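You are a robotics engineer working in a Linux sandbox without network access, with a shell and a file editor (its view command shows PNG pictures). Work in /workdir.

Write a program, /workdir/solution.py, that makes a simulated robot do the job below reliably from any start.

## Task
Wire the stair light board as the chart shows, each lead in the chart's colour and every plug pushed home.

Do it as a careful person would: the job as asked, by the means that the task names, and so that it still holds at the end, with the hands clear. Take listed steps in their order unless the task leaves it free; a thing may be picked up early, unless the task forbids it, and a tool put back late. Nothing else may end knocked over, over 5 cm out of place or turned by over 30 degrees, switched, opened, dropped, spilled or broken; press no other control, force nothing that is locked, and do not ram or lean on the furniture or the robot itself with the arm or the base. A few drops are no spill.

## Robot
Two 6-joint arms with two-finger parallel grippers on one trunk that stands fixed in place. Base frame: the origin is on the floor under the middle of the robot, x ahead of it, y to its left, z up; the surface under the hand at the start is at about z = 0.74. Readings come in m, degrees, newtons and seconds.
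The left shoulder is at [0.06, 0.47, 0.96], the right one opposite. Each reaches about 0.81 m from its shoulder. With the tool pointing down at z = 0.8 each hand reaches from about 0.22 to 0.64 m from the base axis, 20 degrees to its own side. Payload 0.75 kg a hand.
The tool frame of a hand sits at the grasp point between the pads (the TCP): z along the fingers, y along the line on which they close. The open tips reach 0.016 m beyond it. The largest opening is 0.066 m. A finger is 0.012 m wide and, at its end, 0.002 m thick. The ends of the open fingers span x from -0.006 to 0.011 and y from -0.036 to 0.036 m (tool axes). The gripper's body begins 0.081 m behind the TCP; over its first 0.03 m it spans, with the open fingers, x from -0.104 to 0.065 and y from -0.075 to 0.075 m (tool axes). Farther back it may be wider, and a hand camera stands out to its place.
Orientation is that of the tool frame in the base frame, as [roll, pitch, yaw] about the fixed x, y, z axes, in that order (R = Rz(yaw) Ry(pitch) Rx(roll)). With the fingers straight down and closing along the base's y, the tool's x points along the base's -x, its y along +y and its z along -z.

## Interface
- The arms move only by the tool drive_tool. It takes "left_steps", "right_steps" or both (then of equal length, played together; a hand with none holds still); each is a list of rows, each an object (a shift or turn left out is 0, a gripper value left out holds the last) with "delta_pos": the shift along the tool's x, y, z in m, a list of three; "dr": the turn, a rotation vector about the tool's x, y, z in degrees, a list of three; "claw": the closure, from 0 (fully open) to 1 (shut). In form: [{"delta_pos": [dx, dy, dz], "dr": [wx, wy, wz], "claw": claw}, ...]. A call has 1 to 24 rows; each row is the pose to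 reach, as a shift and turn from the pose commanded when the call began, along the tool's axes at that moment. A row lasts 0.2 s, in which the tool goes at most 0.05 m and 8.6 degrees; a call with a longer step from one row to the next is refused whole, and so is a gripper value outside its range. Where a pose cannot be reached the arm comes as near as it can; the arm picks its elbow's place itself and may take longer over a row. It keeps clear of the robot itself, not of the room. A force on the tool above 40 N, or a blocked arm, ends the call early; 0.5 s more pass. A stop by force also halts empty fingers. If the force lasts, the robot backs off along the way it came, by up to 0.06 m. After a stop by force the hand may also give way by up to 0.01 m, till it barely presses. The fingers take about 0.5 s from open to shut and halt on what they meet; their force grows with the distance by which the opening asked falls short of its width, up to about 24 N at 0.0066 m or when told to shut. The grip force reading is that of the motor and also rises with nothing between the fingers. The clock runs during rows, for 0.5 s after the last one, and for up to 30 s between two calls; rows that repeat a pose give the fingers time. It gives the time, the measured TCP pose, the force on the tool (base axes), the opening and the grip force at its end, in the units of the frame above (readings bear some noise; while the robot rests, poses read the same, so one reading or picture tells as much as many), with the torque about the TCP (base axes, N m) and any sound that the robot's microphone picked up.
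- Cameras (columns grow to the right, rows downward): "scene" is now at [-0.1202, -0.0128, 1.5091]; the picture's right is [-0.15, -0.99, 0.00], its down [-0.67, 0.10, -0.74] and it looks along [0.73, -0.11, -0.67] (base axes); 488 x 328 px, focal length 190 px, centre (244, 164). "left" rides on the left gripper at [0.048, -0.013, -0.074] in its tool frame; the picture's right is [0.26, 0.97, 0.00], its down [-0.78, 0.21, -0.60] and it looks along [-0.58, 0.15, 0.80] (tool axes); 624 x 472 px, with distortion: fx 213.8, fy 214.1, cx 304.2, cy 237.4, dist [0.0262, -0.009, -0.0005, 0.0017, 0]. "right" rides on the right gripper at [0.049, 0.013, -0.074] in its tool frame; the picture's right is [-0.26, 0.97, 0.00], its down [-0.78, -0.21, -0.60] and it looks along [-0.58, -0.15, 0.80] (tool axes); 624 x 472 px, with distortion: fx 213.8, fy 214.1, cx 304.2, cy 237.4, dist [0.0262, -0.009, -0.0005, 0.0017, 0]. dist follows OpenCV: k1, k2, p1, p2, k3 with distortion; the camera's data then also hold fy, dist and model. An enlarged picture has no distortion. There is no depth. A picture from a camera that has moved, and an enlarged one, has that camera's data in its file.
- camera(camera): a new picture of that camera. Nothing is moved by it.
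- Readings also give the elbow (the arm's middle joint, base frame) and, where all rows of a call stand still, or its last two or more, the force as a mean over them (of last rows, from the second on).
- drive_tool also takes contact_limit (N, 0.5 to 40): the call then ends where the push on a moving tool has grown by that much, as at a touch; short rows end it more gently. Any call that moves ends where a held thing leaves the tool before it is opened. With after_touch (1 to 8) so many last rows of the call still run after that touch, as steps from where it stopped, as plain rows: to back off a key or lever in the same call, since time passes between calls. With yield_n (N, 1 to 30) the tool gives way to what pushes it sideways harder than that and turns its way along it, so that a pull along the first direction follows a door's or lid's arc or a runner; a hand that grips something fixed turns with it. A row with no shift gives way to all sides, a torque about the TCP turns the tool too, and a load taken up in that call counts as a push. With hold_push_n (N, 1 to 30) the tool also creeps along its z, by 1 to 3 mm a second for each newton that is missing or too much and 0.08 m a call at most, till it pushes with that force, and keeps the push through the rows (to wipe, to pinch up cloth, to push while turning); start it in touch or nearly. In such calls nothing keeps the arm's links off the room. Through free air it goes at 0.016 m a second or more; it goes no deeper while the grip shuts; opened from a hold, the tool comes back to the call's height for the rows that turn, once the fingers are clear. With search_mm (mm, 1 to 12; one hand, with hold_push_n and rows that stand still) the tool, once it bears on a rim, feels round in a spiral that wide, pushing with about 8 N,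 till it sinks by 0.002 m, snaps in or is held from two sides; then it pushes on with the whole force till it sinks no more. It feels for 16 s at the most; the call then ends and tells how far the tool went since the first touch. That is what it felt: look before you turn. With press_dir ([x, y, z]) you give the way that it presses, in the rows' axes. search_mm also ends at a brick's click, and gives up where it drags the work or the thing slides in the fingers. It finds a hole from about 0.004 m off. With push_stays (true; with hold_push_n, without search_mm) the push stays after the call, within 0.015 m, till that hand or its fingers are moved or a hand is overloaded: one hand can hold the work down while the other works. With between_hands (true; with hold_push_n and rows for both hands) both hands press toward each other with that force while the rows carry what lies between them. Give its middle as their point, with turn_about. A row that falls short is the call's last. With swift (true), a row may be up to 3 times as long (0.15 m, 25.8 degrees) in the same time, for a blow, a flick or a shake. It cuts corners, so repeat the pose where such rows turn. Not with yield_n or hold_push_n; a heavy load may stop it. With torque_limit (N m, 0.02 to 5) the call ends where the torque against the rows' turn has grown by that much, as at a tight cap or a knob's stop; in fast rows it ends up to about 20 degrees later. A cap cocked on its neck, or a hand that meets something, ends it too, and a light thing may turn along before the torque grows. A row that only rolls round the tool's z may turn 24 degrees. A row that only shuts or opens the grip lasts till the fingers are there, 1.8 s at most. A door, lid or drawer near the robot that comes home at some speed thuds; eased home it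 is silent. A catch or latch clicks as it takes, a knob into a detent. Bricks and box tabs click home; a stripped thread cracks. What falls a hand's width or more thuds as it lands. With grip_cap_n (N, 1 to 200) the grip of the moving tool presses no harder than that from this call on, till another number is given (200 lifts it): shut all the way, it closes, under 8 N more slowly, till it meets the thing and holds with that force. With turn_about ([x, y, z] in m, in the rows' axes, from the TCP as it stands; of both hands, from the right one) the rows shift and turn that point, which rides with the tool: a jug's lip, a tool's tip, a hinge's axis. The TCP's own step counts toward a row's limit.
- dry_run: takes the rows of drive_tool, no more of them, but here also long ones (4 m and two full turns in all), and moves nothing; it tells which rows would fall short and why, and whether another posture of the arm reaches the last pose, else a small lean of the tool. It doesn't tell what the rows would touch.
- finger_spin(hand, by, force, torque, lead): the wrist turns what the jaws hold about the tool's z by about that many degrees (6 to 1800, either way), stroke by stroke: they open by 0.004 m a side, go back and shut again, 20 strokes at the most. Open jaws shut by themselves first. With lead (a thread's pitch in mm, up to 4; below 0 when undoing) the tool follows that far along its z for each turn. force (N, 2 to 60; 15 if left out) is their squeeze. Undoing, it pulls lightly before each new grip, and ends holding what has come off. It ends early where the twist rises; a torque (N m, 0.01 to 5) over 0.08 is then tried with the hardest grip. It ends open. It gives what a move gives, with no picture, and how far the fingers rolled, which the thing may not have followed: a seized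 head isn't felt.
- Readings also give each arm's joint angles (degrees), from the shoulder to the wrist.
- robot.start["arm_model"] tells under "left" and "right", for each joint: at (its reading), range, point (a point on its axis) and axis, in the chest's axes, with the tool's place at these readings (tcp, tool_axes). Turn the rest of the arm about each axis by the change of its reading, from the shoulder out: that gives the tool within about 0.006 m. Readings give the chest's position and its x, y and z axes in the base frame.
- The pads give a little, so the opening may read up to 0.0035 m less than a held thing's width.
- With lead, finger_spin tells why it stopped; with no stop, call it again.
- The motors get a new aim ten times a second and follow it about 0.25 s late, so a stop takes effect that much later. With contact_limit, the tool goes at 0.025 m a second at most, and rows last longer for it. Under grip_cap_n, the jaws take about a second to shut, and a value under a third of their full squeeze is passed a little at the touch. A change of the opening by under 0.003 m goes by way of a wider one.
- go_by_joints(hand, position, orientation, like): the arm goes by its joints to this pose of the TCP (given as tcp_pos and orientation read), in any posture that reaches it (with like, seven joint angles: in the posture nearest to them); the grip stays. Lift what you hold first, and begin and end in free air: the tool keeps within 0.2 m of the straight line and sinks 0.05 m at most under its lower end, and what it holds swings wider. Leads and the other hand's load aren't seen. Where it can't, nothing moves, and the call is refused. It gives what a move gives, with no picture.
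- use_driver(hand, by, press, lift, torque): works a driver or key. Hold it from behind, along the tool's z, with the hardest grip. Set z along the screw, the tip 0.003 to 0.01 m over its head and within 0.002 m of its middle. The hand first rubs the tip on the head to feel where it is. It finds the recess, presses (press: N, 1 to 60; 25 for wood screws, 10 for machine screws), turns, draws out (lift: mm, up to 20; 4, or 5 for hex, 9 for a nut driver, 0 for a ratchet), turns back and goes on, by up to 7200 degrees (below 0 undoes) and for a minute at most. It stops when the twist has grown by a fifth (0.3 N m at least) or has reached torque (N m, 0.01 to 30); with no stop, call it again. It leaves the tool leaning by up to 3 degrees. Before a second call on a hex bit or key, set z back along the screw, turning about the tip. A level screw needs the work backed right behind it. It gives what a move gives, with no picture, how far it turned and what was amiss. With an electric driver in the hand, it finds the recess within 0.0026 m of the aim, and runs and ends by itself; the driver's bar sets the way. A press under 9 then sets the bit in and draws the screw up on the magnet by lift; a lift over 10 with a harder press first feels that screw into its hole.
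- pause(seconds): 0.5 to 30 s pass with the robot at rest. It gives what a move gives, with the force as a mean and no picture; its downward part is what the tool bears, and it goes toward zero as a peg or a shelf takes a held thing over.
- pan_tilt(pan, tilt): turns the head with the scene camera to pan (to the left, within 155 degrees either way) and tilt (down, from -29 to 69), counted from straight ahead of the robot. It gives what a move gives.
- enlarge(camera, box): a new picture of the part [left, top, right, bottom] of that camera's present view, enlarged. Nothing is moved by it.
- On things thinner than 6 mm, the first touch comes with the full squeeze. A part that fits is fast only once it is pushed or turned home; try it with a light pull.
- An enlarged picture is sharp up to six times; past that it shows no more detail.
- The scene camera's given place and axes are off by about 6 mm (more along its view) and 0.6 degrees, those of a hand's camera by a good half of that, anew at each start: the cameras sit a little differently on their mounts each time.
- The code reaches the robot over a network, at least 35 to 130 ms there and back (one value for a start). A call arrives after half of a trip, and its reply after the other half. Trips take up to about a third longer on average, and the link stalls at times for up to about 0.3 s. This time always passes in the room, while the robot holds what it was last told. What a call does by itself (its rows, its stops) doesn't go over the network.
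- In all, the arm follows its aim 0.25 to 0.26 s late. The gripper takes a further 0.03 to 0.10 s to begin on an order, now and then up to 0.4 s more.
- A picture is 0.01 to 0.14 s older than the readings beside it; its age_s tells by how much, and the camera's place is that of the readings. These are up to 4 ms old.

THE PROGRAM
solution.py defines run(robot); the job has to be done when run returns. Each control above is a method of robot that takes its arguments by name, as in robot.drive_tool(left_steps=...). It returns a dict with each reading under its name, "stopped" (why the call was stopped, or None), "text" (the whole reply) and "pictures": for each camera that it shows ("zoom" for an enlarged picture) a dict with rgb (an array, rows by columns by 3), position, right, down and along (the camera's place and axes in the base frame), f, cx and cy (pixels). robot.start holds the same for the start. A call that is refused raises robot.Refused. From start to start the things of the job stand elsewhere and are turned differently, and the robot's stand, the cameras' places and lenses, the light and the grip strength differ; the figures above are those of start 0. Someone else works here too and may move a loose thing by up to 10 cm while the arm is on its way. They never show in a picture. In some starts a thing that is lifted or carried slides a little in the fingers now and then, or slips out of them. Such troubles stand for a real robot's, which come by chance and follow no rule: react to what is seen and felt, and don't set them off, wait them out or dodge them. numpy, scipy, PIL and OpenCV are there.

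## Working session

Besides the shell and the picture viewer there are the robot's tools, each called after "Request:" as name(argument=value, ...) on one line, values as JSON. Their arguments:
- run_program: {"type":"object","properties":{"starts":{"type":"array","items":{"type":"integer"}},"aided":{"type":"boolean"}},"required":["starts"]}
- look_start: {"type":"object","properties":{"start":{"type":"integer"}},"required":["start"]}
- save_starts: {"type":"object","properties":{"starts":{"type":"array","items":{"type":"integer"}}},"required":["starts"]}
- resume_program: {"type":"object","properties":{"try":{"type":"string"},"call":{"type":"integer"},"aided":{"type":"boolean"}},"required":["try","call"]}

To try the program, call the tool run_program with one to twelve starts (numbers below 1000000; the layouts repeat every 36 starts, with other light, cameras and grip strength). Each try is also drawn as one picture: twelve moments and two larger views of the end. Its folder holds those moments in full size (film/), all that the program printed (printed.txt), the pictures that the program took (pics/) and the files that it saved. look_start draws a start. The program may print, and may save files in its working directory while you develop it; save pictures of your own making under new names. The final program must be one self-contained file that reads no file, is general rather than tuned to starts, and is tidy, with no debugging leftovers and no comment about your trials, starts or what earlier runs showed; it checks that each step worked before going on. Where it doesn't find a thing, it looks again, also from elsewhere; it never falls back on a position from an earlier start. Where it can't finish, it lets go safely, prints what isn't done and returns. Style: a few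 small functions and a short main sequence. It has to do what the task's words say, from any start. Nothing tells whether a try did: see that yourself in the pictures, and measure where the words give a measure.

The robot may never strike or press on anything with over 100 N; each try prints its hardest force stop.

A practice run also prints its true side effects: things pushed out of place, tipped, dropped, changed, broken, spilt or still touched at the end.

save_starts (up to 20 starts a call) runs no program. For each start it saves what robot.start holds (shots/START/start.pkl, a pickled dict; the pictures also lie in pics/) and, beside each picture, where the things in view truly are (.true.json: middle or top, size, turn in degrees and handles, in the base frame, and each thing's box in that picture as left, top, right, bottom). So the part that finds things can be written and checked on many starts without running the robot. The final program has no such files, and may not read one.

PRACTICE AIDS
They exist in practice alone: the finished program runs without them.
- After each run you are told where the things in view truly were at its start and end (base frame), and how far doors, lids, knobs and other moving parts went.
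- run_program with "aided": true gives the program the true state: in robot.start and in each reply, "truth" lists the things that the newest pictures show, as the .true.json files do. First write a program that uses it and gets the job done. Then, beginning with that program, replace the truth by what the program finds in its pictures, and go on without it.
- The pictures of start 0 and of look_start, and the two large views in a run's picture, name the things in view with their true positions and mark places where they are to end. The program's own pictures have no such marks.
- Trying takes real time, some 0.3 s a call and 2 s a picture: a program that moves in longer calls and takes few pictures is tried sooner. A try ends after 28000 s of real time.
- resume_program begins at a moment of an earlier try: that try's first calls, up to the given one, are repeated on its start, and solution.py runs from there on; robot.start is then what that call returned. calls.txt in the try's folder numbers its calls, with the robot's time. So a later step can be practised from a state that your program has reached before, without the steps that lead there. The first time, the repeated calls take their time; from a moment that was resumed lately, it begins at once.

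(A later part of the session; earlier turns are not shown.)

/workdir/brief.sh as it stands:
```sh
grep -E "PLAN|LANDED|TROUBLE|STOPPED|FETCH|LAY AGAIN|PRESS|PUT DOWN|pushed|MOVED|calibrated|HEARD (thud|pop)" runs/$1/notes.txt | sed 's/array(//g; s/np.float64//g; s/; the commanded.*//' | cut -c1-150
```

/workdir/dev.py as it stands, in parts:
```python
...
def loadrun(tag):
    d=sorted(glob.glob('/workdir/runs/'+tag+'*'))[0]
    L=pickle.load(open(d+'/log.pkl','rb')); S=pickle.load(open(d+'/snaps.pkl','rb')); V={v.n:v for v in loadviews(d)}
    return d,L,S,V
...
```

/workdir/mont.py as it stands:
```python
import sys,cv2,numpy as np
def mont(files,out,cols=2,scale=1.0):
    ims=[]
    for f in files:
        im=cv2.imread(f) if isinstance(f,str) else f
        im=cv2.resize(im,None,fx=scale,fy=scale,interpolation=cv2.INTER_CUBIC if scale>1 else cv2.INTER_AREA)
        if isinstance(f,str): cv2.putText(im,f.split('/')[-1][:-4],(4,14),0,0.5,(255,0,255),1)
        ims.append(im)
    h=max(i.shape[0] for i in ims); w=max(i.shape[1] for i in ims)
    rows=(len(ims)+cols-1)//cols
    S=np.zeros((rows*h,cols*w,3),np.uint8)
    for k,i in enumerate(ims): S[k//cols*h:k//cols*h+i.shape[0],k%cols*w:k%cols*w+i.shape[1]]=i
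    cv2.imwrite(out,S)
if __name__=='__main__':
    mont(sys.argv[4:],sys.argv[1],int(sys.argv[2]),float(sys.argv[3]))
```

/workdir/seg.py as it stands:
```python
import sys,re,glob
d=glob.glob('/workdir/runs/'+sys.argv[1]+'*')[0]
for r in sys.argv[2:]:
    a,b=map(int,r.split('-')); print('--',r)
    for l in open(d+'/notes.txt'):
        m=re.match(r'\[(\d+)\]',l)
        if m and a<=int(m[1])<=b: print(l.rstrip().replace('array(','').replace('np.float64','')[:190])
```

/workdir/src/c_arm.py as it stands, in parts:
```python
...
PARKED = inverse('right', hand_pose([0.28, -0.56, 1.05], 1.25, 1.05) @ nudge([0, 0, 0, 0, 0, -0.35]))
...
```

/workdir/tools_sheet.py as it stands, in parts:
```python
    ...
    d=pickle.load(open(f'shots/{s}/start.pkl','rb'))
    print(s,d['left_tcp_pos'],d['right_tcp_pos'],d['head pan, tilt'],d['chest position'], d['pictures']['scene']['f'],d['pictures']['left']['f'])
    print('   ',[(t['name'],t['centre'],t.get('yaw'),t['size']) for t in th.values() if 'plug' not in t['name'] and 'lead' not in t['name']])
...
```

Request:
run_program(starts=[0,8,16,22], aided=true)

```text
start 0: the program ran to its end; ended at 883 s after 584 calls; force stops 1, the hardest at 40 N; side effects: none; picture: runs/023_start0/film.png
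truly, at the start (base frame, m): red lead middle [0.623, 0.182, 0.743]; red plug middle [0.541, 0.198, 0.746], turned -87.0 degrees; red plug middle [0.543, 0.156, 0.746], turned -87.0 degrees; red lead middle [0.519, -0.346, 0.743]; red plug middle [0.435, -0.339, 0.746], turned -80.0 degrees; red plug middle [0.442, -0.381, 0.746], turned -80.0 degrees; yellow lead middle [0.695, 0.272, 0.743]; yellow plug middle [0.612, 0.268, 0.746], turned -72.0 degrees; yellow plug middle [0.624, 0.228, 0.746], turned -72.0 degrees; yellow lead middle [0.651, -0.272, 0.743]; yellow plug middle [0.574, -0.303, 0.746], turned -53.0 degrees; yellow plug middle [0.599, -0.337, 0.746], turned -53.0 degrees; red lead middle [0.604, 0.344, 0.743]; blue plug middle [0.431, -0.414, 0.746], turned -93.0 degrees; blue plug middle [0.429, -0.456, 0.746], turned -93.0 degrees; wiring board middle [0.501, -0.07, 0.767], turned -86.0 degrees
truly, at the end (base frame, m): red lead middle [0.495, 0.091, 0.849]; red plug middle [0.513, 0.061, 0.789], turned -72.0 degrees; red plug middle [0.445, 0.076, 0.789], turned -18.0 degrees; red lead middle [0.495, -0.203, 0.859]; red plug middle [0.468, -0.223, 0.789], turned 167.0 degrees; red plug middle [0.533, -0.198, 0.789], turned -74.0 degrees; yellow lead middle [0.581, -0.063, 0.837]; yellow plug middle [0.541, -0.009, 0.789], turned -128.0 degrees; yellow plug middle [0.55, -0.125, 0.789], turned -25.0 degrees; yellow lead middle [0.613, -0.057, 0.845]; yellow plug middle [0.598, -0.121, 0.789], turned -33.0 degrees; yellow plug middle [0.589, -0.005, 0.789], turned -2.0 degrees; red lead middle [0.437, -0.009, 0.838]; red plug middle [0.406, 0.017, 0.789], turned 163.0 degrees; red plug middle [0.412, -0.055, 0.789], turned -137.0 degrees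; blue lead middle [0.453, -0.13, 0.846]
red lead: stopped in row 3 (left hand): the held thing left the tool; the commanded pose is now the measured one
All the leads are plugged home.
1 troubles 584 calls 2052 s

start 8: the program ran to its end; ended at 1176 s after 729 calls; force stops 5, the hardest at 40 N; side effects: none; picture: runs/023_start8/film.png
truly, at the start (base frame, m): red lead middle [0.673, 0.317, 0.743]; red plug middle [0.59, 0.328, 0.746], turned -83.0 degrees; red plug middle [0.595, 0.287, 0.746], turned -83.0 degrees; red lead middle [0.485, -0.229, 0.743]; red plug middle [0.402, -0.236, 0.746], turned -71.0 degrees; red plug middle [0.415, -0.275, 0.746], turned -71.0 degrees; yellow lead middle [0.543, 0.452, 0.743]; yellow plug middle [0.465, 0.423, 0.746], turned -55.0 degrees; yellow plug middle [0.489, 0.389, 0.746], turned -55.0 degrees; yellow lead middle [0.607, -0.215, 0.743]; yellow plug middle [0.548, -0.156, 0.746], turned -121.0 degrees; yellow plug middle [0.527, -0.192, 0.746], turned -121.0 degrees; red lead middle [0.678, 0.491, 0.743]; red plug middle [0.604, 0.53, 0.746], turned -103.0 degrees; red plug middle [0.595, 0.489, 0.746], turned -103.0 degrees; wiring board middle [0.522, 0.079, 0.767], turned -92.0 degrees
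truly, at the end (base frame, m): red lead middle [0.5, 0.208, 0.852]; red plug middle [0.548, 0.208, 0.789], turned -108.0 degrees; red plug middle [0.482, 0.23, 0.789], turned 30.0 degrees; red lead middle [0.508, -0.023, 0.839]; red plug middle [0.473, -0.07, 0.789], turned -51.0 degrees; red plug middle [0.541, -0.052, 0.789], turned -3.0 degrees; yellow lead middle [0.648, 0.075, 0.841]; yellow plug middle [0.616, 0.134, 0.789], turned -145.0 degrees; yellow plug middle [0.613, 0.018, 0.789], turned -70.0 degrees; yellow lead middle [0.594, 0.101, 0.806]; yellow plug middle [0.565, 0.02, 0.789], turned -42.0 degrees; red lead middle [0.461, 0.147, 0.842]; red plug middle [0.437, 0.176, 0.789], turned 98.0 degrees; red plug middle [0.435, 0.103, 0.789], turned -157.0 degrees; blue lead middle [0.44, 0.035, 0.864]; blue plug middle [0.432, -0.014, 0.789], turned 24.0 degrees
yellow lead: stopped in row 1 (right hand): the force on the tool passed its limit at 40 N (the readings are from after the stop); the commanded pose is now the measured one
blue lead: stopped in row 6 (right hand): the arm was blocked; the commanded pose is now the measured one
blue lead: the blue plug has slipped in the fingers
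red lead: the fingers cannot get at the red plug
red lead: the fingers cannot get at the red plug
yellow lead: the plug does not come out
yellow lead: the yellow plug is not where it was seen
~~~~~~~~^^^^^^^^^^^^^^^^^^
  File "solution.py", line 1559, in lay_wire
    snap(rig, scene)
    ~~~~^^^^^^^^^^^^
  File "solution.py", line 1642, in snap
    if sum('TROUBLE' in n for n in NOTES) >= MAXTROUBLE or len(LOG) > MAXCALLS: raise SystemError('dev limit')
                                                                                ^^^^^^^^^^^^^^^^^^^^^^^^^^^^^^
SystemError: dev limit

8 troubles 729 calls 2546 s

start 16: the program ran to its end; ended at 846 s after 538 calls; force stops 0; side effects: none; picture: runs/023_start16/film.png
truly, at the start (base frame, m): red lead middle [0.416, 0.196, 0.743]; red plug middle [0.332, 0.198, 0.746], turned -78.0 degrees; red plug middle [0.341, 0.158, 0.746], turned -77.0 degrees; red lead middle [0.336, -0.34, 0.743]; red plug middle [0.253, -0.354, 0.746], turned -66.0 degrees; red plug middle [0.271, -0.393, 0.746], turned -66.0 degrees; yellow lead middle [0.486, 0.242, 0.743]; yellow plug middle [0.407, 0.271, 0.746], turned -96.0 degrees; yellow plug middle [0.403, 0.23, 0.746], turned -94.0 degrees; yellow lead middle [0.408, -0.327, 0.743]; yellow plug middle [0.33, -0.295, 0.746], turned -98.0 degrees; yellow plug middle [0.326, -0.338, 0.746], turned -97.0 degrees; red lead middle [0.455, 0.343, 0.743]; red plug middle [0.374, 0.365, 0.746], turned -91.0 degrees; red plug middle [0.374, 0.323, 0.746], turned -91.0 degrees; blue lead middle [0.401, -0.497, 0.743]
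truly, at the end (base frame, m): red lead middle [0.353, -0.217, 0.834]; red plug middle [0.352, -0.188, 0.789], turned 176.0 degrees; red plug middle [0.286, -0.213, 0.789], turned -10.0 degrees; red lead middle [0.308, 0.109, 0.845]; red plug middle [0.269, 0.087, 0.789], turned -130.0 degrees; red plug middle [0.337, 0.071, 0.789], turned -72.0 degrees; yellow lead middle [0.449, -0.056, 0.837]; yellow plug middle [0.411, 0.003, 0.789], turned -150.0 degrees; yellow plug middle [0.418, -0.113, 0.789], turned -7.0 degrees; yellow lead middle [0.402, -0.054, 0.832]; yellow plug middle [0.363, 0.0, 0.789], turned -165.0 degrees; yellow plug middle [0.37, -0.115, 0.789], turned -24.0 degrees; red lead middle [0.23, -0.004, 0.857]; red plug middle [0.233, -0.043, 0.789], turned -176.0 degrees; red plug middle [0.229, 0.03, 0.789], turned -59.0 degrees; blue lead middle [0.224, -0.127, 0.856]
All the leads are plugged home.
0 troubles 538 calls 1810 s

start 22: the program ran to its end; ended at 1062 s after 684 calls; force stops 0; side effects: none; picture: runs/023_start22/film.png
truly, at the start (base frame, m): red lead middle [0.478, 0.184, 0.743]; red plug middle [0.393, 0.194, 0.746], turned -77.0 degrees; red plug middle [0.403, 0.153, 0.746], turned -77.0 degrees; red lead middle [0.378, -0.349, 0.746]; red plug middle [0.292, -0.344, 0.746], turned -66.0 degrees; red plug middle [0.308, -0.383, 0.746], turned -66.0 degrees; yellow lead middle [0.577, 0.24, 0.743]; yellow plug middle [0.495, 0.256, 0.746], turned -86.0 degrees; yellow plug middle [0.497, 0.214, 0.746], turned -86.0 degrees; yellow lead middle [0.494, -0.372, 0.743]; yellow plug middle [0.41, -0.369, 0.746], turned -107.0 degrees; red lead middle [0.429, 0.287, 0.743]; red plug middle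 [0.345, 0.282, 0.746], turned -73.0 degrees; red plug middle [0.357, 0.242, 0.746], turned -73.0 degrees; blue lead middle [0.583, -0.445, 0.743]; wiring board middle [0.385, -0.061, 0.767], turned -93.0 degrees
truly, at the end (base frame, m): red lead middle [0.314, -0.008, 0.808]; red plug middle [0.301, 0.037, 0.789], turned -174.0 degrees; red plug middle [0.298, -0.036, 0.789], turned 5.0 degrees; red lead middle [0.345, -0.188, 0.836]; red plug middle [0.334, -0.209, 0.789], turned -151.0 degrees; red plug middle [0.401, -0.192, 0.789], turned -43.0 degrees; yellow lead middle [0.464, -0.061, 0.836]; yellow plug middle [0.431, -0.005, 0.789], turned -124.0 degrees; yellow plug middle [0.426, -0.121, 0.789], turned -18.0 degrees; yellow lead middle [0.509, -0.065, 0.847]; yellow plug middle [0.48, -0.007, 0.789], turned -113.0 degrees; yellow plug middle [0.474, -0.123, 0.789], turned -76.0 degrees; red lead middle [0.392, 0.064, 0.822]; red plug middle [0.347, 0.09, 0.789], turned -139.0 degrees; red plug middle [0.413, 0.068, 0.789], turned -160.0 degrees; blue lead middle [0.311, -0.105, 0.86]
red lead: the socket is not where it was seen
red lead: the red plug has slipped in the fingers
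All the leads are plugged home.
2 troubles 684 calls 2632 s
```

```bash
cd /workdir; for s in 0 8; do echo == $s; sh brief.sh 023_start$s; done
```

```text
== 0
[42] calibrated 18 0.5892359455210338 [ 0.4995 -0.0738  0.7739] -85.71273045485877 {'left': ([ 1.37,  1.17, -1.26, -2.54, -0.4 ,  3.45]), [ 0.3, -0.3,
[49] PLAN 5.1 right [ 0.573 -0.303  0.746] th90 g0 (0.3) -> upstairs 1 b55 sw15 (3.4) L[ 11. -13.]
[77] pushed True 13.1
[85] LANDED ([25. , 53.1,  6. ]), (51.4), (-96.0))
[85] PLAN 8.2 right [ 0.554 -0.095  0.78 ] th100 g8 (4.3) -> downstairs 1 b55 sw-15 (1.0)
[116] pushed True 13.8
[127] PLAN 16.0 left [0.614 0.265 0.746] th100 g0 (0.9) -> downstairs 2 b55 sw15 (12.8) L[ 37. -21.]
[161] pushed True 13.9
[169] LANDED ([54.6, -9. ,  6. ]), (124.6), (-72.0))
[169] PLAN 2.2 right [ 0.495 -0.129  0.78 ] th90 g0 (0.3) -> upstairs 2 b55 sw0 (0.5)
[196] pushed True 14.0
[207] PLAN 2.4 right [ 0.43  -0.458  0.746] th60 g0 (0.6) -> lamp N b45 sw0 (1.5) L[-16. -60.]
[252] pushed True 15.2
[260] LANDED ([-41.6,  25.6,   6. ]), (177.7), (168.0))
[260] PLAN 5.7 right [ 0.522 -0.03   0.78 ] th70 g8 (4.1) -> supply N b50 sw-15 (0.4)
[288] pushed True 14.3
[299] PLAN 4.4 left [0.522 0.345 0.746] th80 g0 (0.3) -> supply L b55 sw0 (3.4) L[  45. -181.]
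[330] pushed True 14.4
[338] LANDED ([  59.5, -160.5,  -27.9]), (112.6), (-97.0))
[338] PLAN 4.7 right [ 0.344 -0.145  0.746] th100 g0 (0.5) -> fuse IN b55 sw-30 (1.4)
[364] pushed True 13.5
[375] PLAN 3.7 right [ 0.443 -0.382  0.746] th60 g0 (0.7) -> upstairs COM b35 sw-15 (2.3) L[244.  33.]
[407] pushed True 13.6
[415] LANDED ([228.3,  52.5, -27.9]), (106.7), (-49.0))
[415] PLAN 3.5 right [ 0.569 -0.298  0.746] th90 g8 (1.3) -> lamp L b55 sw0 (0.9)
[441] pushed True 13.4
[452] PLAN 14.3 left [0.543 0.194 0.746] th80 g16 (2.7) -> downstairs COM b30 sw15 (8.9) L[-241.   50.]
[491] pushed True 24.7
[492] STOPPED stopped in row 3 (left hand): the held thing left the tool
[492] TROUBLE stopped in row 3 (left hand): the held thing left the tool
[503] LANDED None
[503] LAY AGAIN 12.0 left [0.512 0.057 0.789] th30 g90 (0.3) -> downstairs COM b30 sw0 (11.7) L[-19.  -6.]
[518] STOPPED stopped in row 2 (left hand): the force on the tool passed its limit at 40 N (the readings are from after the stop)
[519] HEARD pop
[536] pushed True 15.3
[544] LANDED ([-66.6,  -4.6,   6. ]), (69.0), (-79.0))
[544] PLAN 24.8 right [ 0.49  -0.008  0.78 ] th100 g16 (14.9) -> fuse OUT b50 sw-30 (7.1)
[576] pushed True 13.5
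== 8
[38] STOPPED stopped (right hand): the arm was blocked
[40] calibrated 17 0.44614542353986036 [0.5223 0.0766 0.7774] -91.9880252482686 {'left': ([ 0.81,  0.12, -0.27, -1.38, -0.23, -0.76]), [-1.7,  1.9,  3
[47] PLAN 4.4 left [0.472 0.425 0.746] th60 g0 (0.7) -> downstairs 1 b45 sw-15 (3.4) L[-15. -15.]
[79] pushed True 14.2
[87] LANDED ([ 6.4, 11.5,  6. ]), (103.3), (-98.0))
[87] PLAN 5.7 left [0.534 0.07  0.783] th100 g8 (1.4) -> upstairs 1 b55 sw15 (1.4)
[120] pushed False 11.5
[128] PRESS 1.3 left [0.612 0.015 0.792] th50 g90 (1.3)
[141] pushed True 14.2
[152] PLAN 6.9 right [ 0.529 -0.197  0.746] th80 g0 (0.8) -> upstairs 2 b55 sw15 (5.4) L[-13. -47.]
[162] STOPPED stopped in row 1 (right hand): the force on the tool passed its limit at 40 N (the readings are from after the stop)
[162] TROUBLE stopped in row 1 (right hand): the force on the tool passed its limit at 40 N (the readings are from after the stop)
[170] PLAN 9.2 right [ 0.531 -0.202  0.746] th90 g8 (0.6) -> upstairs 2 b55 sw15 (7.2) L[-13. -47.]
[200] pushed True 14.9
[208] LANDED ([-38.9, -42.1,   6. ]), (129.8), (-95.0))
[208] PLAN 11.7 left [0.482 0.117 0.783] th90 g0 (0.3) -> downstairs 2 b55 sw-60 (10.1)
[242] pushed True 14.0
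[253] PLAN 4.3 left [0.603 0.487 0.746] th90 g0 (0.4) -> supply L b55 sw-15 (2.5) L[  21. -195.]
[289] pushed True 14.3
[297] LANDED ([  37.3, -164.4,  -31.4]), (101.7), (-101.0))
[297] PLAN 3.1 left [0.357 0.045 0.746] th100 g0 (0.2) -> fuse IN b55 sw0 (0.6)
[325] pushed True 14.2
[336] PLAN 10.3 right [ 0.502 -0.399  0.746] th60 g0 (0.9) -> lamp N b40 sw15 (9.0) L[  59. -197.]
[338] STOPPED stopped in row 6 (right hand): the arm was blocked
[338] TROUBLE stopped in row 6 (right hand): the arm was blocked
[345] PLAN 10.9 right [ 0.501 -0.399  0.746] th80 g0 (0.2) -> lamp N b40 sw15 (8.9) L[  59. -197.]
[391] TROUBLE the blue plug has slipped in the fingers
[393] PUT DOWN 3.5 right [ 0.416 -0.136  0.746] th110 g0 (0.4)
[406] PLAN 19.8 right [0.342 0.024 0.746] th90 g8 (1.1) -> lamp N b50 sw45 (17.0) L[  59. -197.]
[437] pushed True 15.1
[445] LANDED ([  40.8, -175.9,  -31.4]), (108.0), (-80.0))
[445] PLAN 16.7 left [0.345 0.042 0.746] th100 g0 (0.2) -> supply N b55 sw30 (14.1)
[475] pushed True 14.0
[486] PLAN 18.8 left [0.597 0.327 0.746] th80 g16 (4.0) -> downstairs COM b30 sw0 (12.0) L[-232.   76.]
[526] pushed True 17.2
[534] LANDED ([-222. ,  109.1,  -31.4]), (130.5), (-136.0))
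[534] PLAN 17.7 left [0.639 0.295 0.746] th100 g0 (3.0) -> fuse OUT b55 sw0 (12.4)
[540] TROUBLE the fingers cannot get at the red plug
[545] LANDED ([-222.2,  108.9,  -31.4]), (130.5), (-136.0))
[545] PLAN 17.6 left [0.639 0.295 0.746] th100 g0 (3.0) -> fuse OUT b55 sw0 (12.4)
[551] TROUBLE the fingers cannot get at the red plug
[556] LANDED ([-222. ,  109. ,  -31.4]), (130.5), (-136.0))
[556] PLAN 17.7 left [0.639 0.295 0.746] th100 g0 (3.0) -> fuse OUT b55 sw0 (12.4)
[586] pushed True 14.4
[597] PLAN 4.5 right [ 0.403 -0.239  0.746] th60 g0 (0.7) -> lamp L b45 sw-15 (3.5) L[248.  16.]
[628] pushed True 14.3
[636] LANDED ([227.6,  16.6, -31.4]), (103.9), (-38.0))
[636] PLAN 6.0 right [ 0.531 -0.151  0.746] th100 g8 (1.3) -> upstairs COM b55 sw30 (1.5)
[665] pushed True 15.2
[676] LANDED ([63.2, 47.3,  6. ]), (121.4), (-145.0))
[676] LAY AGAIN 37.1 left [0.568 0.133 0.792] th35 g90 (12.3) -> downstairs 2 b35 sw15 (24.8) L[-22. 153.]
[691] STOPPED stopped in row 2 (left hand): the force on the tool passed its limit at 40 N (the readings are from after the stop)
[692] STOPPED stopped in row 5 (left hand): the force on the tool passed its limit at 40 N (the readings are from after the stop)
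[693] STOPPED stopped in row 3 (left hand): the force on the tool passed its limit at 40 N (the readings are from after the stop)
[694] STOPPED stopped in row 5 (left hand): the force on the tool passed its limit at 40 N (the readings are from after the stop)
[694] TROUBLE the plug does not come out
[695] HEARD pop
[695] PUT DOWN 32.9 left [0.594 0.248 0.783] th80 g0 (4.0)
[720] PLAN NONE
[720] FETCH 13.2 left [0.57  0.014 0.783] th130 g0 (13.2)
[724] TROUBLE the yellow plug is not where it was seen
    if sum('TROUBLE' in n for n in NOTES) >= MAXTROUBLE or len(LOG) > MAXCALLS: raise SystemError('dev limit')
```

```bash
cd /workdir; for s in 16 22; do echo == $s; sh brief.sh 023_start$s; done
```

```text
== 16
[42] calibrated 19 0.41085189334063754 [ 0.321  -0.0575  0.7778] -86.51808251861006 {'left': ([ 0.95, -0.16, -0.18, -3.35,  1.04,  1.61]), [ 4.1, -0.6
[49] PLAN 4.9 left [0.377 0.368 0.746] th60 g0 (0.6) -> supply L b45 sw-30 (4.1) L[24. 17.]
[75] pushed True 14.5
[83] LANDED ([44. , 22.5,  6. ]), (128.8), (98.0))
[83] PLAN 6.6 left [ 0.346 -0.1    0.784] th80 g16 (2.5) -> fuse IN b40 sw-30 (2.3)
[108] pushed True 16.0
[119] PLAN 4.5 right [ 0.324 -0.486  0.746] th60 g0 (0.5) -> supply N b40 sw30 (3.5) L[-11.  22.]
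[148] pushed True 17.2
[156] LANDED ([ -5.5, -18.3,   6. ]), (75.1), (54.0))
[156] PLAN 6.8 right [ 0.302 -0.053  0.784] th100 g0 (0.9) -> lamp N b55 sw60 (3.6)
[186] pushed True 15.0
[197] PLAN 2.0 left [0.41  0.274 0.746] th70 g0 (0.4) -> downstairs 1 b50 sw-15 (1.1) L[38. 29.]
[226] pushed True 15.2
[234] LANDED ([64.4, -1.2,  6. ]), (154.0), (-72.0))
[234] PLAN 1.0 right [ 0.324 -0.122  0.784] th70 g0 (0.4) -> upstairs 1 b50 sw0 (0.2)
[260] pushed True 15.6
[271] PLAN 3.6 right [ 0.331 -0.337  0.746] th60 g0 (0.6) -> upstairs 2 b50 sw15 (2.9) L[-45.  -7.]
[297] pushed True 15.4
[305] LANDED ([-99.5,  19.3,   6. ]), (159.6), (-138.0))
[305] PLAN 2.4 left [0.334 0.043 0.784] th80 g0 (0.4) -> downstairs 2 b50 sw0 (1.0)
[331] pushed True 15.0
[342] PLAN 14.4 right [ 0.275 -0.389  0.746] th60 g0 (0.5) -> downstairs COM b35 sw-60 (13.1) L[-18.  -5.]
[367] pushed True 15.3
[375] LANDED ([-17.7,  15.5,   6. ]), (112.7), (-76.0))
[375] PLAN 10.5 right [ 0.335 -0.039  0.784] th90 g8 (0.5) -> fuse OUT b40 sw60 (5.6)
[407] pushed True 15.8
[418] PLAN 22.2 left [0.335 0.202 0.746] th60 g0 (12.6) -> upstairs COM b45 sw0 (9.4) L[244.  35.]
[447] pushed True 15.3
[458] LANDED None
[458] LAY AGAIN 3.7 right [ 0.351 -0.186  0.793] th40 g90 (0.1) -> upstairs COM b35 sw-30 (3.5) L[244.  35.]
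[467] HEARD pop
[480] pushed False 1.6
[494] pushed True 15.4
[502] LANDED ([277.2,  38.1, -31.8]), (151.5), (-53.0))
[502] PLAN 3.2 right [ 0.376 -0.332  0.746] th70 g8 (1.2) -> lamp L b40 sw15 (1.0)
[530] pushed True 15.5
== 22
[42] calibrated 16 0.4731215195849938 [ 0.3831 -0.0625  0.7756] -91.98996258633657 {'left': ([-0.81, -0.3 ,  0.23,  2.06,  1.48,  0.74]), [ 1.2, -0.8,
[49] PLAN 2.6 right [ 0.408 -0.369  0.746] th70 g0 (0.3) -> upstairs 1 b55 sw0 (2.1) L[-40.  31.]
[80] pushed True 13.4
[88] LANDED ([-34.4,   8.7,   6. ]), (124.6), (-95.0))
[88] PLAN 3.3 right [ 0.393 -0.028  0.782] th80 g0 (0.7) -> downstairs 1 b55 sw-30 (1.2)
[119] pushed True 13.2
[130] PLAN 18.1 left [0.494 0.256 0.746] th80 g0 (0.3) -> downstairs 2 b55 sw15 (17.2) L[ 19. -41.]
[160] pushed True 14.2
[168] LANDED ([ 0.7, -5.8,  6. ]), (77.2), (-90.0))
[168] PLAN 14.6 right [ 0.377 -0.063  0.782] th80 g8 (1.5) -> upstairs 2 b55 sw0 (12.4)
[192] pushed True 13.2
[203] PLAN 4.6 right [ 0.515 -0.48   0.746] th80 g0 (0.2) -> lamp N b40 sw15 (2.6) L[ -7. -34.]
[236] pushed True 13.7
[244] LANDED ([-17.1,  42.7,   6. ]), (172.3), (95.0))
[244] PLAN 5.3 left [ 0.426 -0.047  0.782] th60 g0 (4.6) -> supply N b40 sw-15 (0.3)
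[292] pushed True 15.2
[303] PLAN 8.1 left [0.393 0.194 0.746] th60 g0 (0.7) -> fuse IN b45 sw-15 (7.2) L[-138.   19.]
[333] pushed True 14.8
[341] LANDED ([-203.1,    2.3,  -29.6]), (144.0), (-173.0))
[341] LAY AGAIN 8.3 left [0.298 0.036 0.791] th30 g90 (0.4) -> fuse IN b30 sw0 (7.9) L[-138.   19.]
[350] HEARD pop
[362] pushed True 13.9
[377] LANDED ([-169.3,  -74.7,    6. ]), (75.7), (-174.0))
[377] LAY AGAIN 7.3 left [0.298 0.036 0.791] th30 g90 (0.4) -> fuse IN b30 sw0 (6.9) L[-138.   19.]
[388] HEARD pop
[400] pushed True 14.6
[408] LANDED ([-149. ,    0.9,    6. ]), (104.2), (140.0))
[408] PLAN 8.6 left [0.389 0.086 0.782] th70 g0 (0.7) -> supply L b35 sw-30 (2.6)
[442] TROUBLE the socket is not where it was seen
[445] PUT DOWN 13.8 left [0.393 0.036 0.782] th60 g0 (1.8)
[455] LANDED ([-77.6, -57.5,   6. ]), (35.7), (76.0))
[455] PLAN 13.1 left [0.328 0.017 0.782] th80 g0 (4.2) -> supply L b45 sw-30 (3.7)
[486] pushed True 13.6
[497] PLAN 3.6 left [0.344 0.282 0.746] th60 g0 (0.6) -> fuse OUT b50 sw15 (2.9) L[-252.    9.]
[525] pushed True 14.8
[533] LANDED ([-247.1,   23. ,  -29.6]), (122.2), (-162.0))
[533] PLAN 4.3 left [0.415 0.184 0.746] th90 g8 (0.9) -> downstairs COM b55 sw-30 (1.2)
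[557] pushed False 0.3
[560] TROUBLE the red plug has slipped in the fingers
[562] PUT DOWN 9.9 left [0.318 0.232 0.746] th90 g8 (1.0)
[572] LANDED ([-268.9,  -77.5,  -29.6]), (126.7), (143.0))
[572] PLAN 4.6 left [0.315 0.209 0.746] th90 g8 (0.7) -> downstairs COM b45 sw-30 (0.8)
[600] pushed True 14.1
[611] PLAN 3.9 right [ 0.312 -0.376  0.746] th60 g0 (0.5) -> upstairs COM b45 sw0 (3.1) L[242.  46.]
[639] pushed True 13.2
[647] LANDED ([229.8,  71.3, -29.6]), (115.2), (-38.0))
[647] PLAN 2.8 right [ 0.446 -0.295  0.746] th70 g8 (1.7) -> lamp L b50 sw0 (0.7)
[676] pushed True 14.0
```

View /workdir/runs/023_start0/film.png

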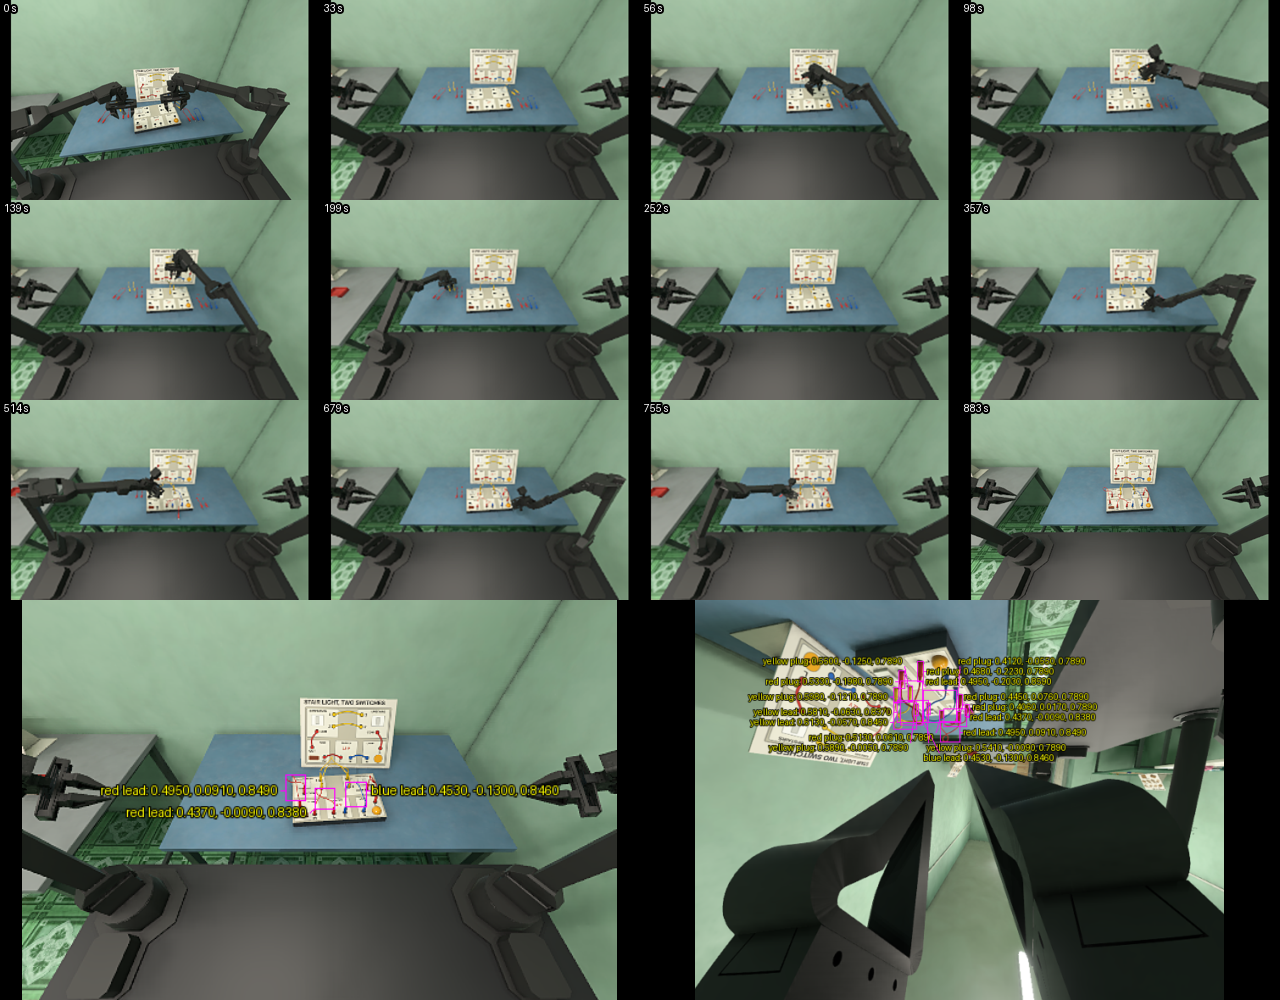

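```bash
cd /workdir; cat t23.py; cat t25.py; python3 seg.py 023_start8 152-163 336-400 534-552 665-700
```

```text
exec(open('dev.py').read())
tag=sys.argv[1]; d,L,S,V=loadrun(tag); st,sc=state(S)
for rng in sys.argv[2:]:
    a,b=map(int,rng.split('-')); print('---',rng)
    for n in range(a,b+1):
        name,k,r,cmd=L[n-1]
        h=[x for x in HANDS if x+'_steps' in k]
        if not h: print(n,name); continue
        h=h[0]; off=st['arms'][h]['offsets']
        q=np.radians(np.delete(r[h+'_joint angles'],2)); P=forward(h,q+off)@inv(forward(h,q))@rpose(r,h)
        q0=[np.radians(np.delete(l[2][h+'_joint angles'],2)) for l in L[:n-1] if h+'_joint angles' in l[2]][-1]
        c=L[min(n,len(L)-1)][3][h]
        print(n,h[0],len(k[h+'_steps']),'pad',(apply(inv(sc.board)@P,PAD)*1000).round(1),'F',np.round(r[h+'_force']),'dcmd',np.degrees(c-cmd[h]).round(1),'dq',np.degrees(q-q0).round(1),'lag',np.degrees(q-c).round(1),'w',r[h+'_width'])
exec(open('dev.py').read())
tag=sys.argv[1]; d,L,S,V=loadrun(tag); st,sc=state(S)
for rng in sys.argv[2:]:
    a,b=map(int,rng.split('-')); print('---',rng)
    for n in range(a,b+1):
        name,k,r,cmd=L[n-1]
        h=[x for x in HANDS if x+'_steps' in k]
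        if not h: print(n,name); continue
        h=h[0]; off=st['arms'][h]['offsets']
        q=np.radians(np.delete(r[h+'_joint angles'],2)); P=forward(h,q+off)@inv(forward(h,q))@rpose(r,h)
        c=L[min(n,len(L)-1)][3][h]
        print(n,h[0],len(k[h+'_steps']),'pad',(apply(inv(sc.board)@P,PAD)*1000).round(),'F',np.round(r[h+'_force']),'q',np.degrees(q).round(),'lag',np.degrees(q-c).round(1),'w',r[h+'_width'],(r['stopped'] or '')[:60],'OOR' if 'out of reach' in r['text'] else '')
-- 152-163
[152] PLAN 6.9 right [ 0.529 -0.197  0.746] th80 g0 (0.8) -> upstairs 2 b55 sw15 (5.4) L[-13. -47.]
[156] locate [-4.  -1.1  0.7] [-0.89  0.46 -0.03] 0.94 TRUE d[-2. -2.  1.] z0.746 tilt 90/88
[162] STOPPED stopped in row 1 (right hand): the force on the tool passed its limit at 40 N (the readings are from after the stop); the commanded pose is now the measured one
[162] TROUBLE stopped in row 1 (right hand): the force on the tool passed its limit at 40 N (the readings are from after the stop); the commanded pose is now the measured one
-- 336-400
[336] PLAN 10.3 right [ 0.502 -0.399  0.746] th60 g0 (0.9) -> lamp N b40 sw15 (9.0) L[  59. -197.]
[338] STOPPED stopped in row 6 (right hand): the arm was blocked; the commanded pose is now the measured one
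[338] TROUBLE stopped in row 6 (right hand): the arm was blocked; the commanded pose is now the measured one
[342] board 0.9 0.0
[342] snap 6 loose 6 standing 6 home t 503.3
[345] PLAN 10.9 right [ 0.501 -0.399  0.746] th80 g0 (0.2) -> lamp N b40 sw15 (8.9) L[  59. -197.]
[349] locate [-3.6  2.6  1.1] [-0.86  0.51 -0.  ] 0.95 TRUE d[  75. -122.    1.] z0.746 tilt 90/90
[351] at grasp [ 0.2 -0.5  0.2]
[352] gripped 0.0105 [ 6.8  0.  10.5] th 80 piv [4.2 0.8]
[355] hang ([[]], 'mate side', (-41.9), 'trail', (94.0))
[358] held [ 5.9  0.5 11.5] th 73 piv [3.5 0. ] [0.8, 0.83, 0.79] TRUE d[   2. -101.   20.] z0.789 tilt 1/33
[358] socket [-0.4  0.7 -0.8] 1.0 tip [1.3 3.  9.4]
[360] over [-0.2  0.7  1.7] [-0.4 -0.9 -0. ]
[361] set in [ 0.9  1.1 -1. ] TRUE d[   2. -104.    9.] z0.789 tilt 1/33
[362] set in [ 0.4  0.1 -3.2] TRUE d[   1. -105.    7.] z0.789 tilt 1/33
[369] vaulted 1.5
[370] held [ 4.6  0.2 11.4] th 86 piv [ 2.2 -0.8] [0.21, 0.2, 0.14, 0.67, 0.36, 0.65, 0.13, 0.32, 0.21, 0.53, 0.22, 0.09, 0.19, 0.13, 0.28, 0.26, 0.1, 0.1, 0.18, 0.33, 0.25] TRUE d[  -5. -11
[370] stood [ -7.5 -18.9  -4.1] 46.0
[371] pull 0 [-0.9 -2.9 -0.4] [2.9, 4.0, -7.0]
[372] pull 4 [0.7 1.  9.6] [1.7, 2.9, -4.2]
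[373] pull 10 [ 3.6  4.1 32. ] [0.3, 0.7, -5.1]
[375] held [ 4.5 -0.1 11.8] th 87 piv [ 2.  -1.2] [0.47, 0.51, 0.47, 0.39, 0.42, 0.37, 0.45, 0.34, 0.17, 0.41, 0.19, 0.5, 0.19, 0.31, 0.28, 0.39, 0.43, 0.4] TRUE d[   3. -100.   17.] z0.789 
[375] socket [-0.2 -0.2  0.2] 1.0 tip [-1.   0.  10.6]
[376] over [-0.2  0.5  2.8] [-0.4 -0.9 -0. ]
[377] set in [ 0.5  0.7 -2.6] TRUE d[   4. -100.    3.] z0.789 tilt 1/47
[386] vaulted -0.2
[387] held [ 2.8  0.2 11.6] th 96 piv [ 0.2 -1.1] [0.33, 0.31, 0.31, 0.58, 0.18, 0.58, 0.25, 0.35, 0.29, 0.24, 0.03, 0.04, 0.06, 0.29, 0.09, 0.2, 0.0, 0.0, 0.05, 0.07, 0.05] TRUE d[  -5. -12
[387] stood [ -7.5 -23.8  -6.9] 57.0
[388] pull 0 [ 0.1 -1.3  2.3] [6.2, 5.8, -7.8]
[389] pull 4 [-0.1  1.1 12.2] [0.9, 0.8, -6.2]
[391] held [ 4.8  0.1 10.1] th 115 piv [ 2.2 -0.6] [0.67, 0.65, 0.62, 0.59, 0.63, 0.54, 0.65, 0.18, 0.13, 0.63, 0.1, 0.68, 0.05, 0.34, 0.35, 0.06, 0.48, 0.18] TRUE d[   2. -100.   14.] z0.78
[391] socket [ 0.1 -0.1 -0.2] 1.0 tip [-4.4 -6.2 19.4]
[391] TROUBLE the blue plug has slipped in the fingers
[392] pull 0 [-0.3 -0.6  3.1] [6.8, 7.9, -6.0]
[393] pull 4 [ 1.5  0.4 14.5] [6.8, 7.5, -5.7]
[393] PUT DOWN 3.5 right [ 0.416 -0.136  0.746] th110 g0 (0.4)
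-- 534-552
[534] board 0.84 0.0
[534] snap 3 loose 9 standing 9 home t 835.2
[534] LANDED ([-222. ,  109.1,  -31.4]), (130.5), (-136.0))
[534] PLAN 17.7 left [0.639 0.295 0.746] th100 g0 (3.0) -> fuse OUT b55 sw0 (12.4)
[537] locate [-10.6  -2.9   9.5] [ 0.16 -0.88  0.44] 0.65 TRUE d[ 2. -8.  4.] z0.753 tilt 63/116
[540] locate [-0.3  0.7 -0.2] [-0.16  0.87 -0.46] 0.97 TRUE d[ 1. -2.  1.] z0.753 tilt 63/62
[540] TROUBLE the fingers cannot get at the red plug
[545] board 0.84 0.0
[545] snap 3 loose 9 standing 9 home t 861.7
[545] LANDED ([-222.2,  108.9,  -31.4]), (130.5), (-136.0))
[545] PLAN 17.6 left [0.639 0.295 0.746] th100 g0 (3.0) -> fuse OUT b55 sw0 (12.4)
[548] locate [-10.7  -3.    9.3] [ 0.16 -0.87  0.46] 0.67 TRUE d[ 2. -7.  3.] z0.753 tilt 63/117
[551] locate [0.3 0.4 0.2] [-0.16  0.88 -0.45] 0.92 TRUE d[ 1. -2.  1.] z0.753 tilt 63/63
[551] TROUBLE the fingers cannot get at the red plug
-- 665-700
[665] pushed True 15.2
[673] board 0.78 0.0
[673] snap 0 loose 11 standing 11 home t 1063.0
[676] LANDED ([63.2, 47.3,  6. ]), (121.4), (-145.0))
[676] LAY AGAIN 37.1 left [0.568 0.133 0.792] th35 g90 (12.3) -> downstairs 2 b35 sw15 (24.8) L[-22. 153.]
[680] locate [ 0.3 -0.1 -0.7] [ 0.  0. -1.] 0.85 TRUE d[ 1. -2.  0.] z0.789 tilt 0/0
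[684] at grasp [ 0.3 -0.   0.7]
[685] gripped 0.0108 [ 6.  -0.  13.9] th 35 piv [4.8 0.9]
[686] pull 0 [-0.4  0.   0.2] [10.4, -7.9, -11.5]
[687] pull 12 [-0.9  0.4  0.5] [12.0, -7.8, -21.4]
[688] pull 22 [-0.6  0.2  1.2] [11.5, -9.4, -27.0]
[689] pull 27 [-0.5 -0.1  1.9] [16.3, -12.9, -29.8]
[690] pull 30 [-0.5 -0.4  3.1] [17.3, -12.5, -31.8]
[691] STOPPED stopped in row 2 (left hand): the force on the tool passed its limit at 40 N (the readings are from after the stop); the commanded pose is now the measured one
[691] pull 15 [-0.1 -0.3  3.5] [1.4, -1.2, -1.0]
[692] STOPPED stopped in row 5 (left hand): the force on the tool passed its limit at 40 N (the readings are from after the stop); the commanded pose is now the measured one
[692] pull 32 [-0.2 -0.2  3.6] [1.7, -0.8, -0.5]
[693] STOPPED stopped in row 3 (left hand): the force on the tool passed its limit at 40 N (the readings are from after the stop); the commanded pose is now the measured one
[693] pull 15 [-0.1 -0.3  3.6] [1.3, -0.3, 0.6]
[694] STOPPED stopped in row 5 (left hand): the force on the tool passed its limit at 40 N (the readings are from after the stop); the commanded pose is now the measured one
[694] pull 34 [ 1.7 -1.   6.9] [0.3, 0.1, 0.8]
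[694] TROUBLE the plug does not come out
[695] HEARD pop
[695] pull 0 [ 2.3 -1.6 15.6] [5.0, -3.7, -4.2]
[695] PUT DOWN 32.9 left [0.594 0.248 0.783] th80 g0 (4.0)
```

```bash
cd /workdir; python3 - <<'EOF'
exec(open('dev.py').read())
d,L,S,V=loadrun('023_start8')
for n in (36,37,38,39,336,337,338,339,340):
    name,k,r,c=L[n-1]
    print(n,name,{a:(np.round(b,2) if not isinstance(b,(str,list)) or (isinstance(b,list) and not isinstance(b[0],dict)) else (b if isinstance(b,str) else len(b))) for a,b in k.items()})
    if 'right_tcp_pos' in r: print('    ',r['right_tcp_pos'],r['right_joint angles'],r['right_elbow'],r['right_force'],np.degrees(c['right']).round(1), r['text'][:200].replace('\n',' | '))
print(np.degrees(PARKED).round(1))
EOF
```

```text
36 go_by_joints {'hand': 'right', 'position': array([0.46, 0.03, 0.89]), 'orientation': array([-155.77,  -26.06,   -6.93]), 'like': array([  53.95,   41.1 ,    0.  ,   67.21,  -13.98,   38.47, -116.43])}
     [0.4572, 0.0241, 0.8627] [53.9, 43.5, 0.0, 67.1, -14.0, 38.9, -115.9] [0.2059, -0.2688, 1.1359] [9.5, 13.4, -3.0] [  53.9   41.1   67.2  -14.    38.5 -116.4] time_s: 52.2 | left_tcp_pos: [0.2799, 0.5607, 1.0456] | left_orientation: [150.4, 55.4, 73.0] | left_force: [1.9, 2.9, -0.7] | left_wrist_torque: [0.08, 0.09, 0.05] | left_width: 0.066 | left_gripper_force: 0.1 | l
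37 enlarge {'camera': 'right', 'box': array([153,   0, 615, 349])}
38 go_by_joints {'hand': 'right', 'position': array([ 0.28, -0.56,  1.05]), 'orientation': array([-149.13,   54.57,  -72.12]), 'like': array([ -56.98,   -6.33,    0.  ,  118.95,   45.44,  107.95, -150.74])}
     [0.2912, -0.5584, 1.0343] [-52.7, -3.7, 0.0, 117.2, 42.6, 105.2, -149.8] [0.081, -0.4998, 1.262] [-4.1, 4.1, -0.6] [ -57.    -6.3  118.9   45.4  108.  -150.7] time_s: 55.8 | left_tcp_pos: [0.28, 0.5606, 1.0456] | left_orientation: [150.3, 55.4, 72.9] | left_force: [0.4, -0.1, 0.2] | left_wrist_torque: [-0.08, -0.05, -0.1] | left_width: 0.066 | left_gripper_force: 0.0 | l
39 enlarge {'camera': 'right', 'box': array([225, 103, 329, 182])}
336 enlarge {'camera': 'right', 'box': array([187,  75, 350, 198])}
337 drive_tool {'right_steps': 1, 'grip_cap_n': np.int64(200)}
     [0.2792, -0.5587, 1.0395] [-56.0, -6.2, 0.0, 119.7, 43.5, 106.0, -149.3] [0.075, -0.4895, 1.2643] [0.3, 0.0, 0.9] [ -56.    -6.6  119.5   43.9  106.3 -149.4] time_s: 500.5 | left_tcp_pos: [0.2798, 0.5603, 1.0497] | left_orientation: [148.9, 56.0, 73.5] | left_force: [-1.5, -1.8, -1.7] | left_mean force: [-1.33, -2.16, -0.59] | left_wrist_torque: [0.13, 0.04, 0.09] | l
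338 drive_tool {'right_steps': 24}
     [0.2934, -0.5602, 1.0432] [-51.7, -3.6, 0.0, 114.7, 41.7, 106.8, -136.4] [0.0849, -0.502, 1.2596] [3.7, -4.0, 0.9] [ -56.    -6.6  119.5   43.9  106.3 -149.4] time_s: 502.3 | left_tcp_pos: [0.2798, 0.5605, 1.0498] | left_orientation: [148.9, 56.0, 73.5] | left_force: [-0.3, 1.0, 0.2] | left_wrist_torque: [0.03, 0.11, -0.05] | left_width: 0.0197 | left_gripper_force: 0.
339 go_by_joints {'hand': 'right', 'position': array([ 0.28, -0.56,  1.04]), 'orientation': array([-153.43,   53.78,  -75.79]), 'like': array([ -56.  ,   -6.62,    0.  ,  119.48,   43.86,  106.31, -149.36])}
     [0.2796, -0.5591, 1.0388] [-56.0, -5.6, 0.0, 119.5, 43.6, 106.3, -149.3] [0.0757, -0.4942, 1.2622] [4.2, -6.8, 1.4] [ -56.    -6.6  119.5   43.9  106.3 -149.4] time_s: 503.3 | left_tcp_pos: [0.2799, 0.5604, 1.0498] | left_orientation: [148.9, 56.0, 73.5] | left_force: [0.4, 0.1, 1.3] | left_wrist_torque: [0.0, 0.07, -0.05] | left_width: 0.0197 | left_gripper_force: 0.0 | 
340 enlarge {'camera': 'scene', 'box': array([165, 129, 294, 216])}
[ -57.    -6.3  118.9   45.4  108.  -150.7]
```

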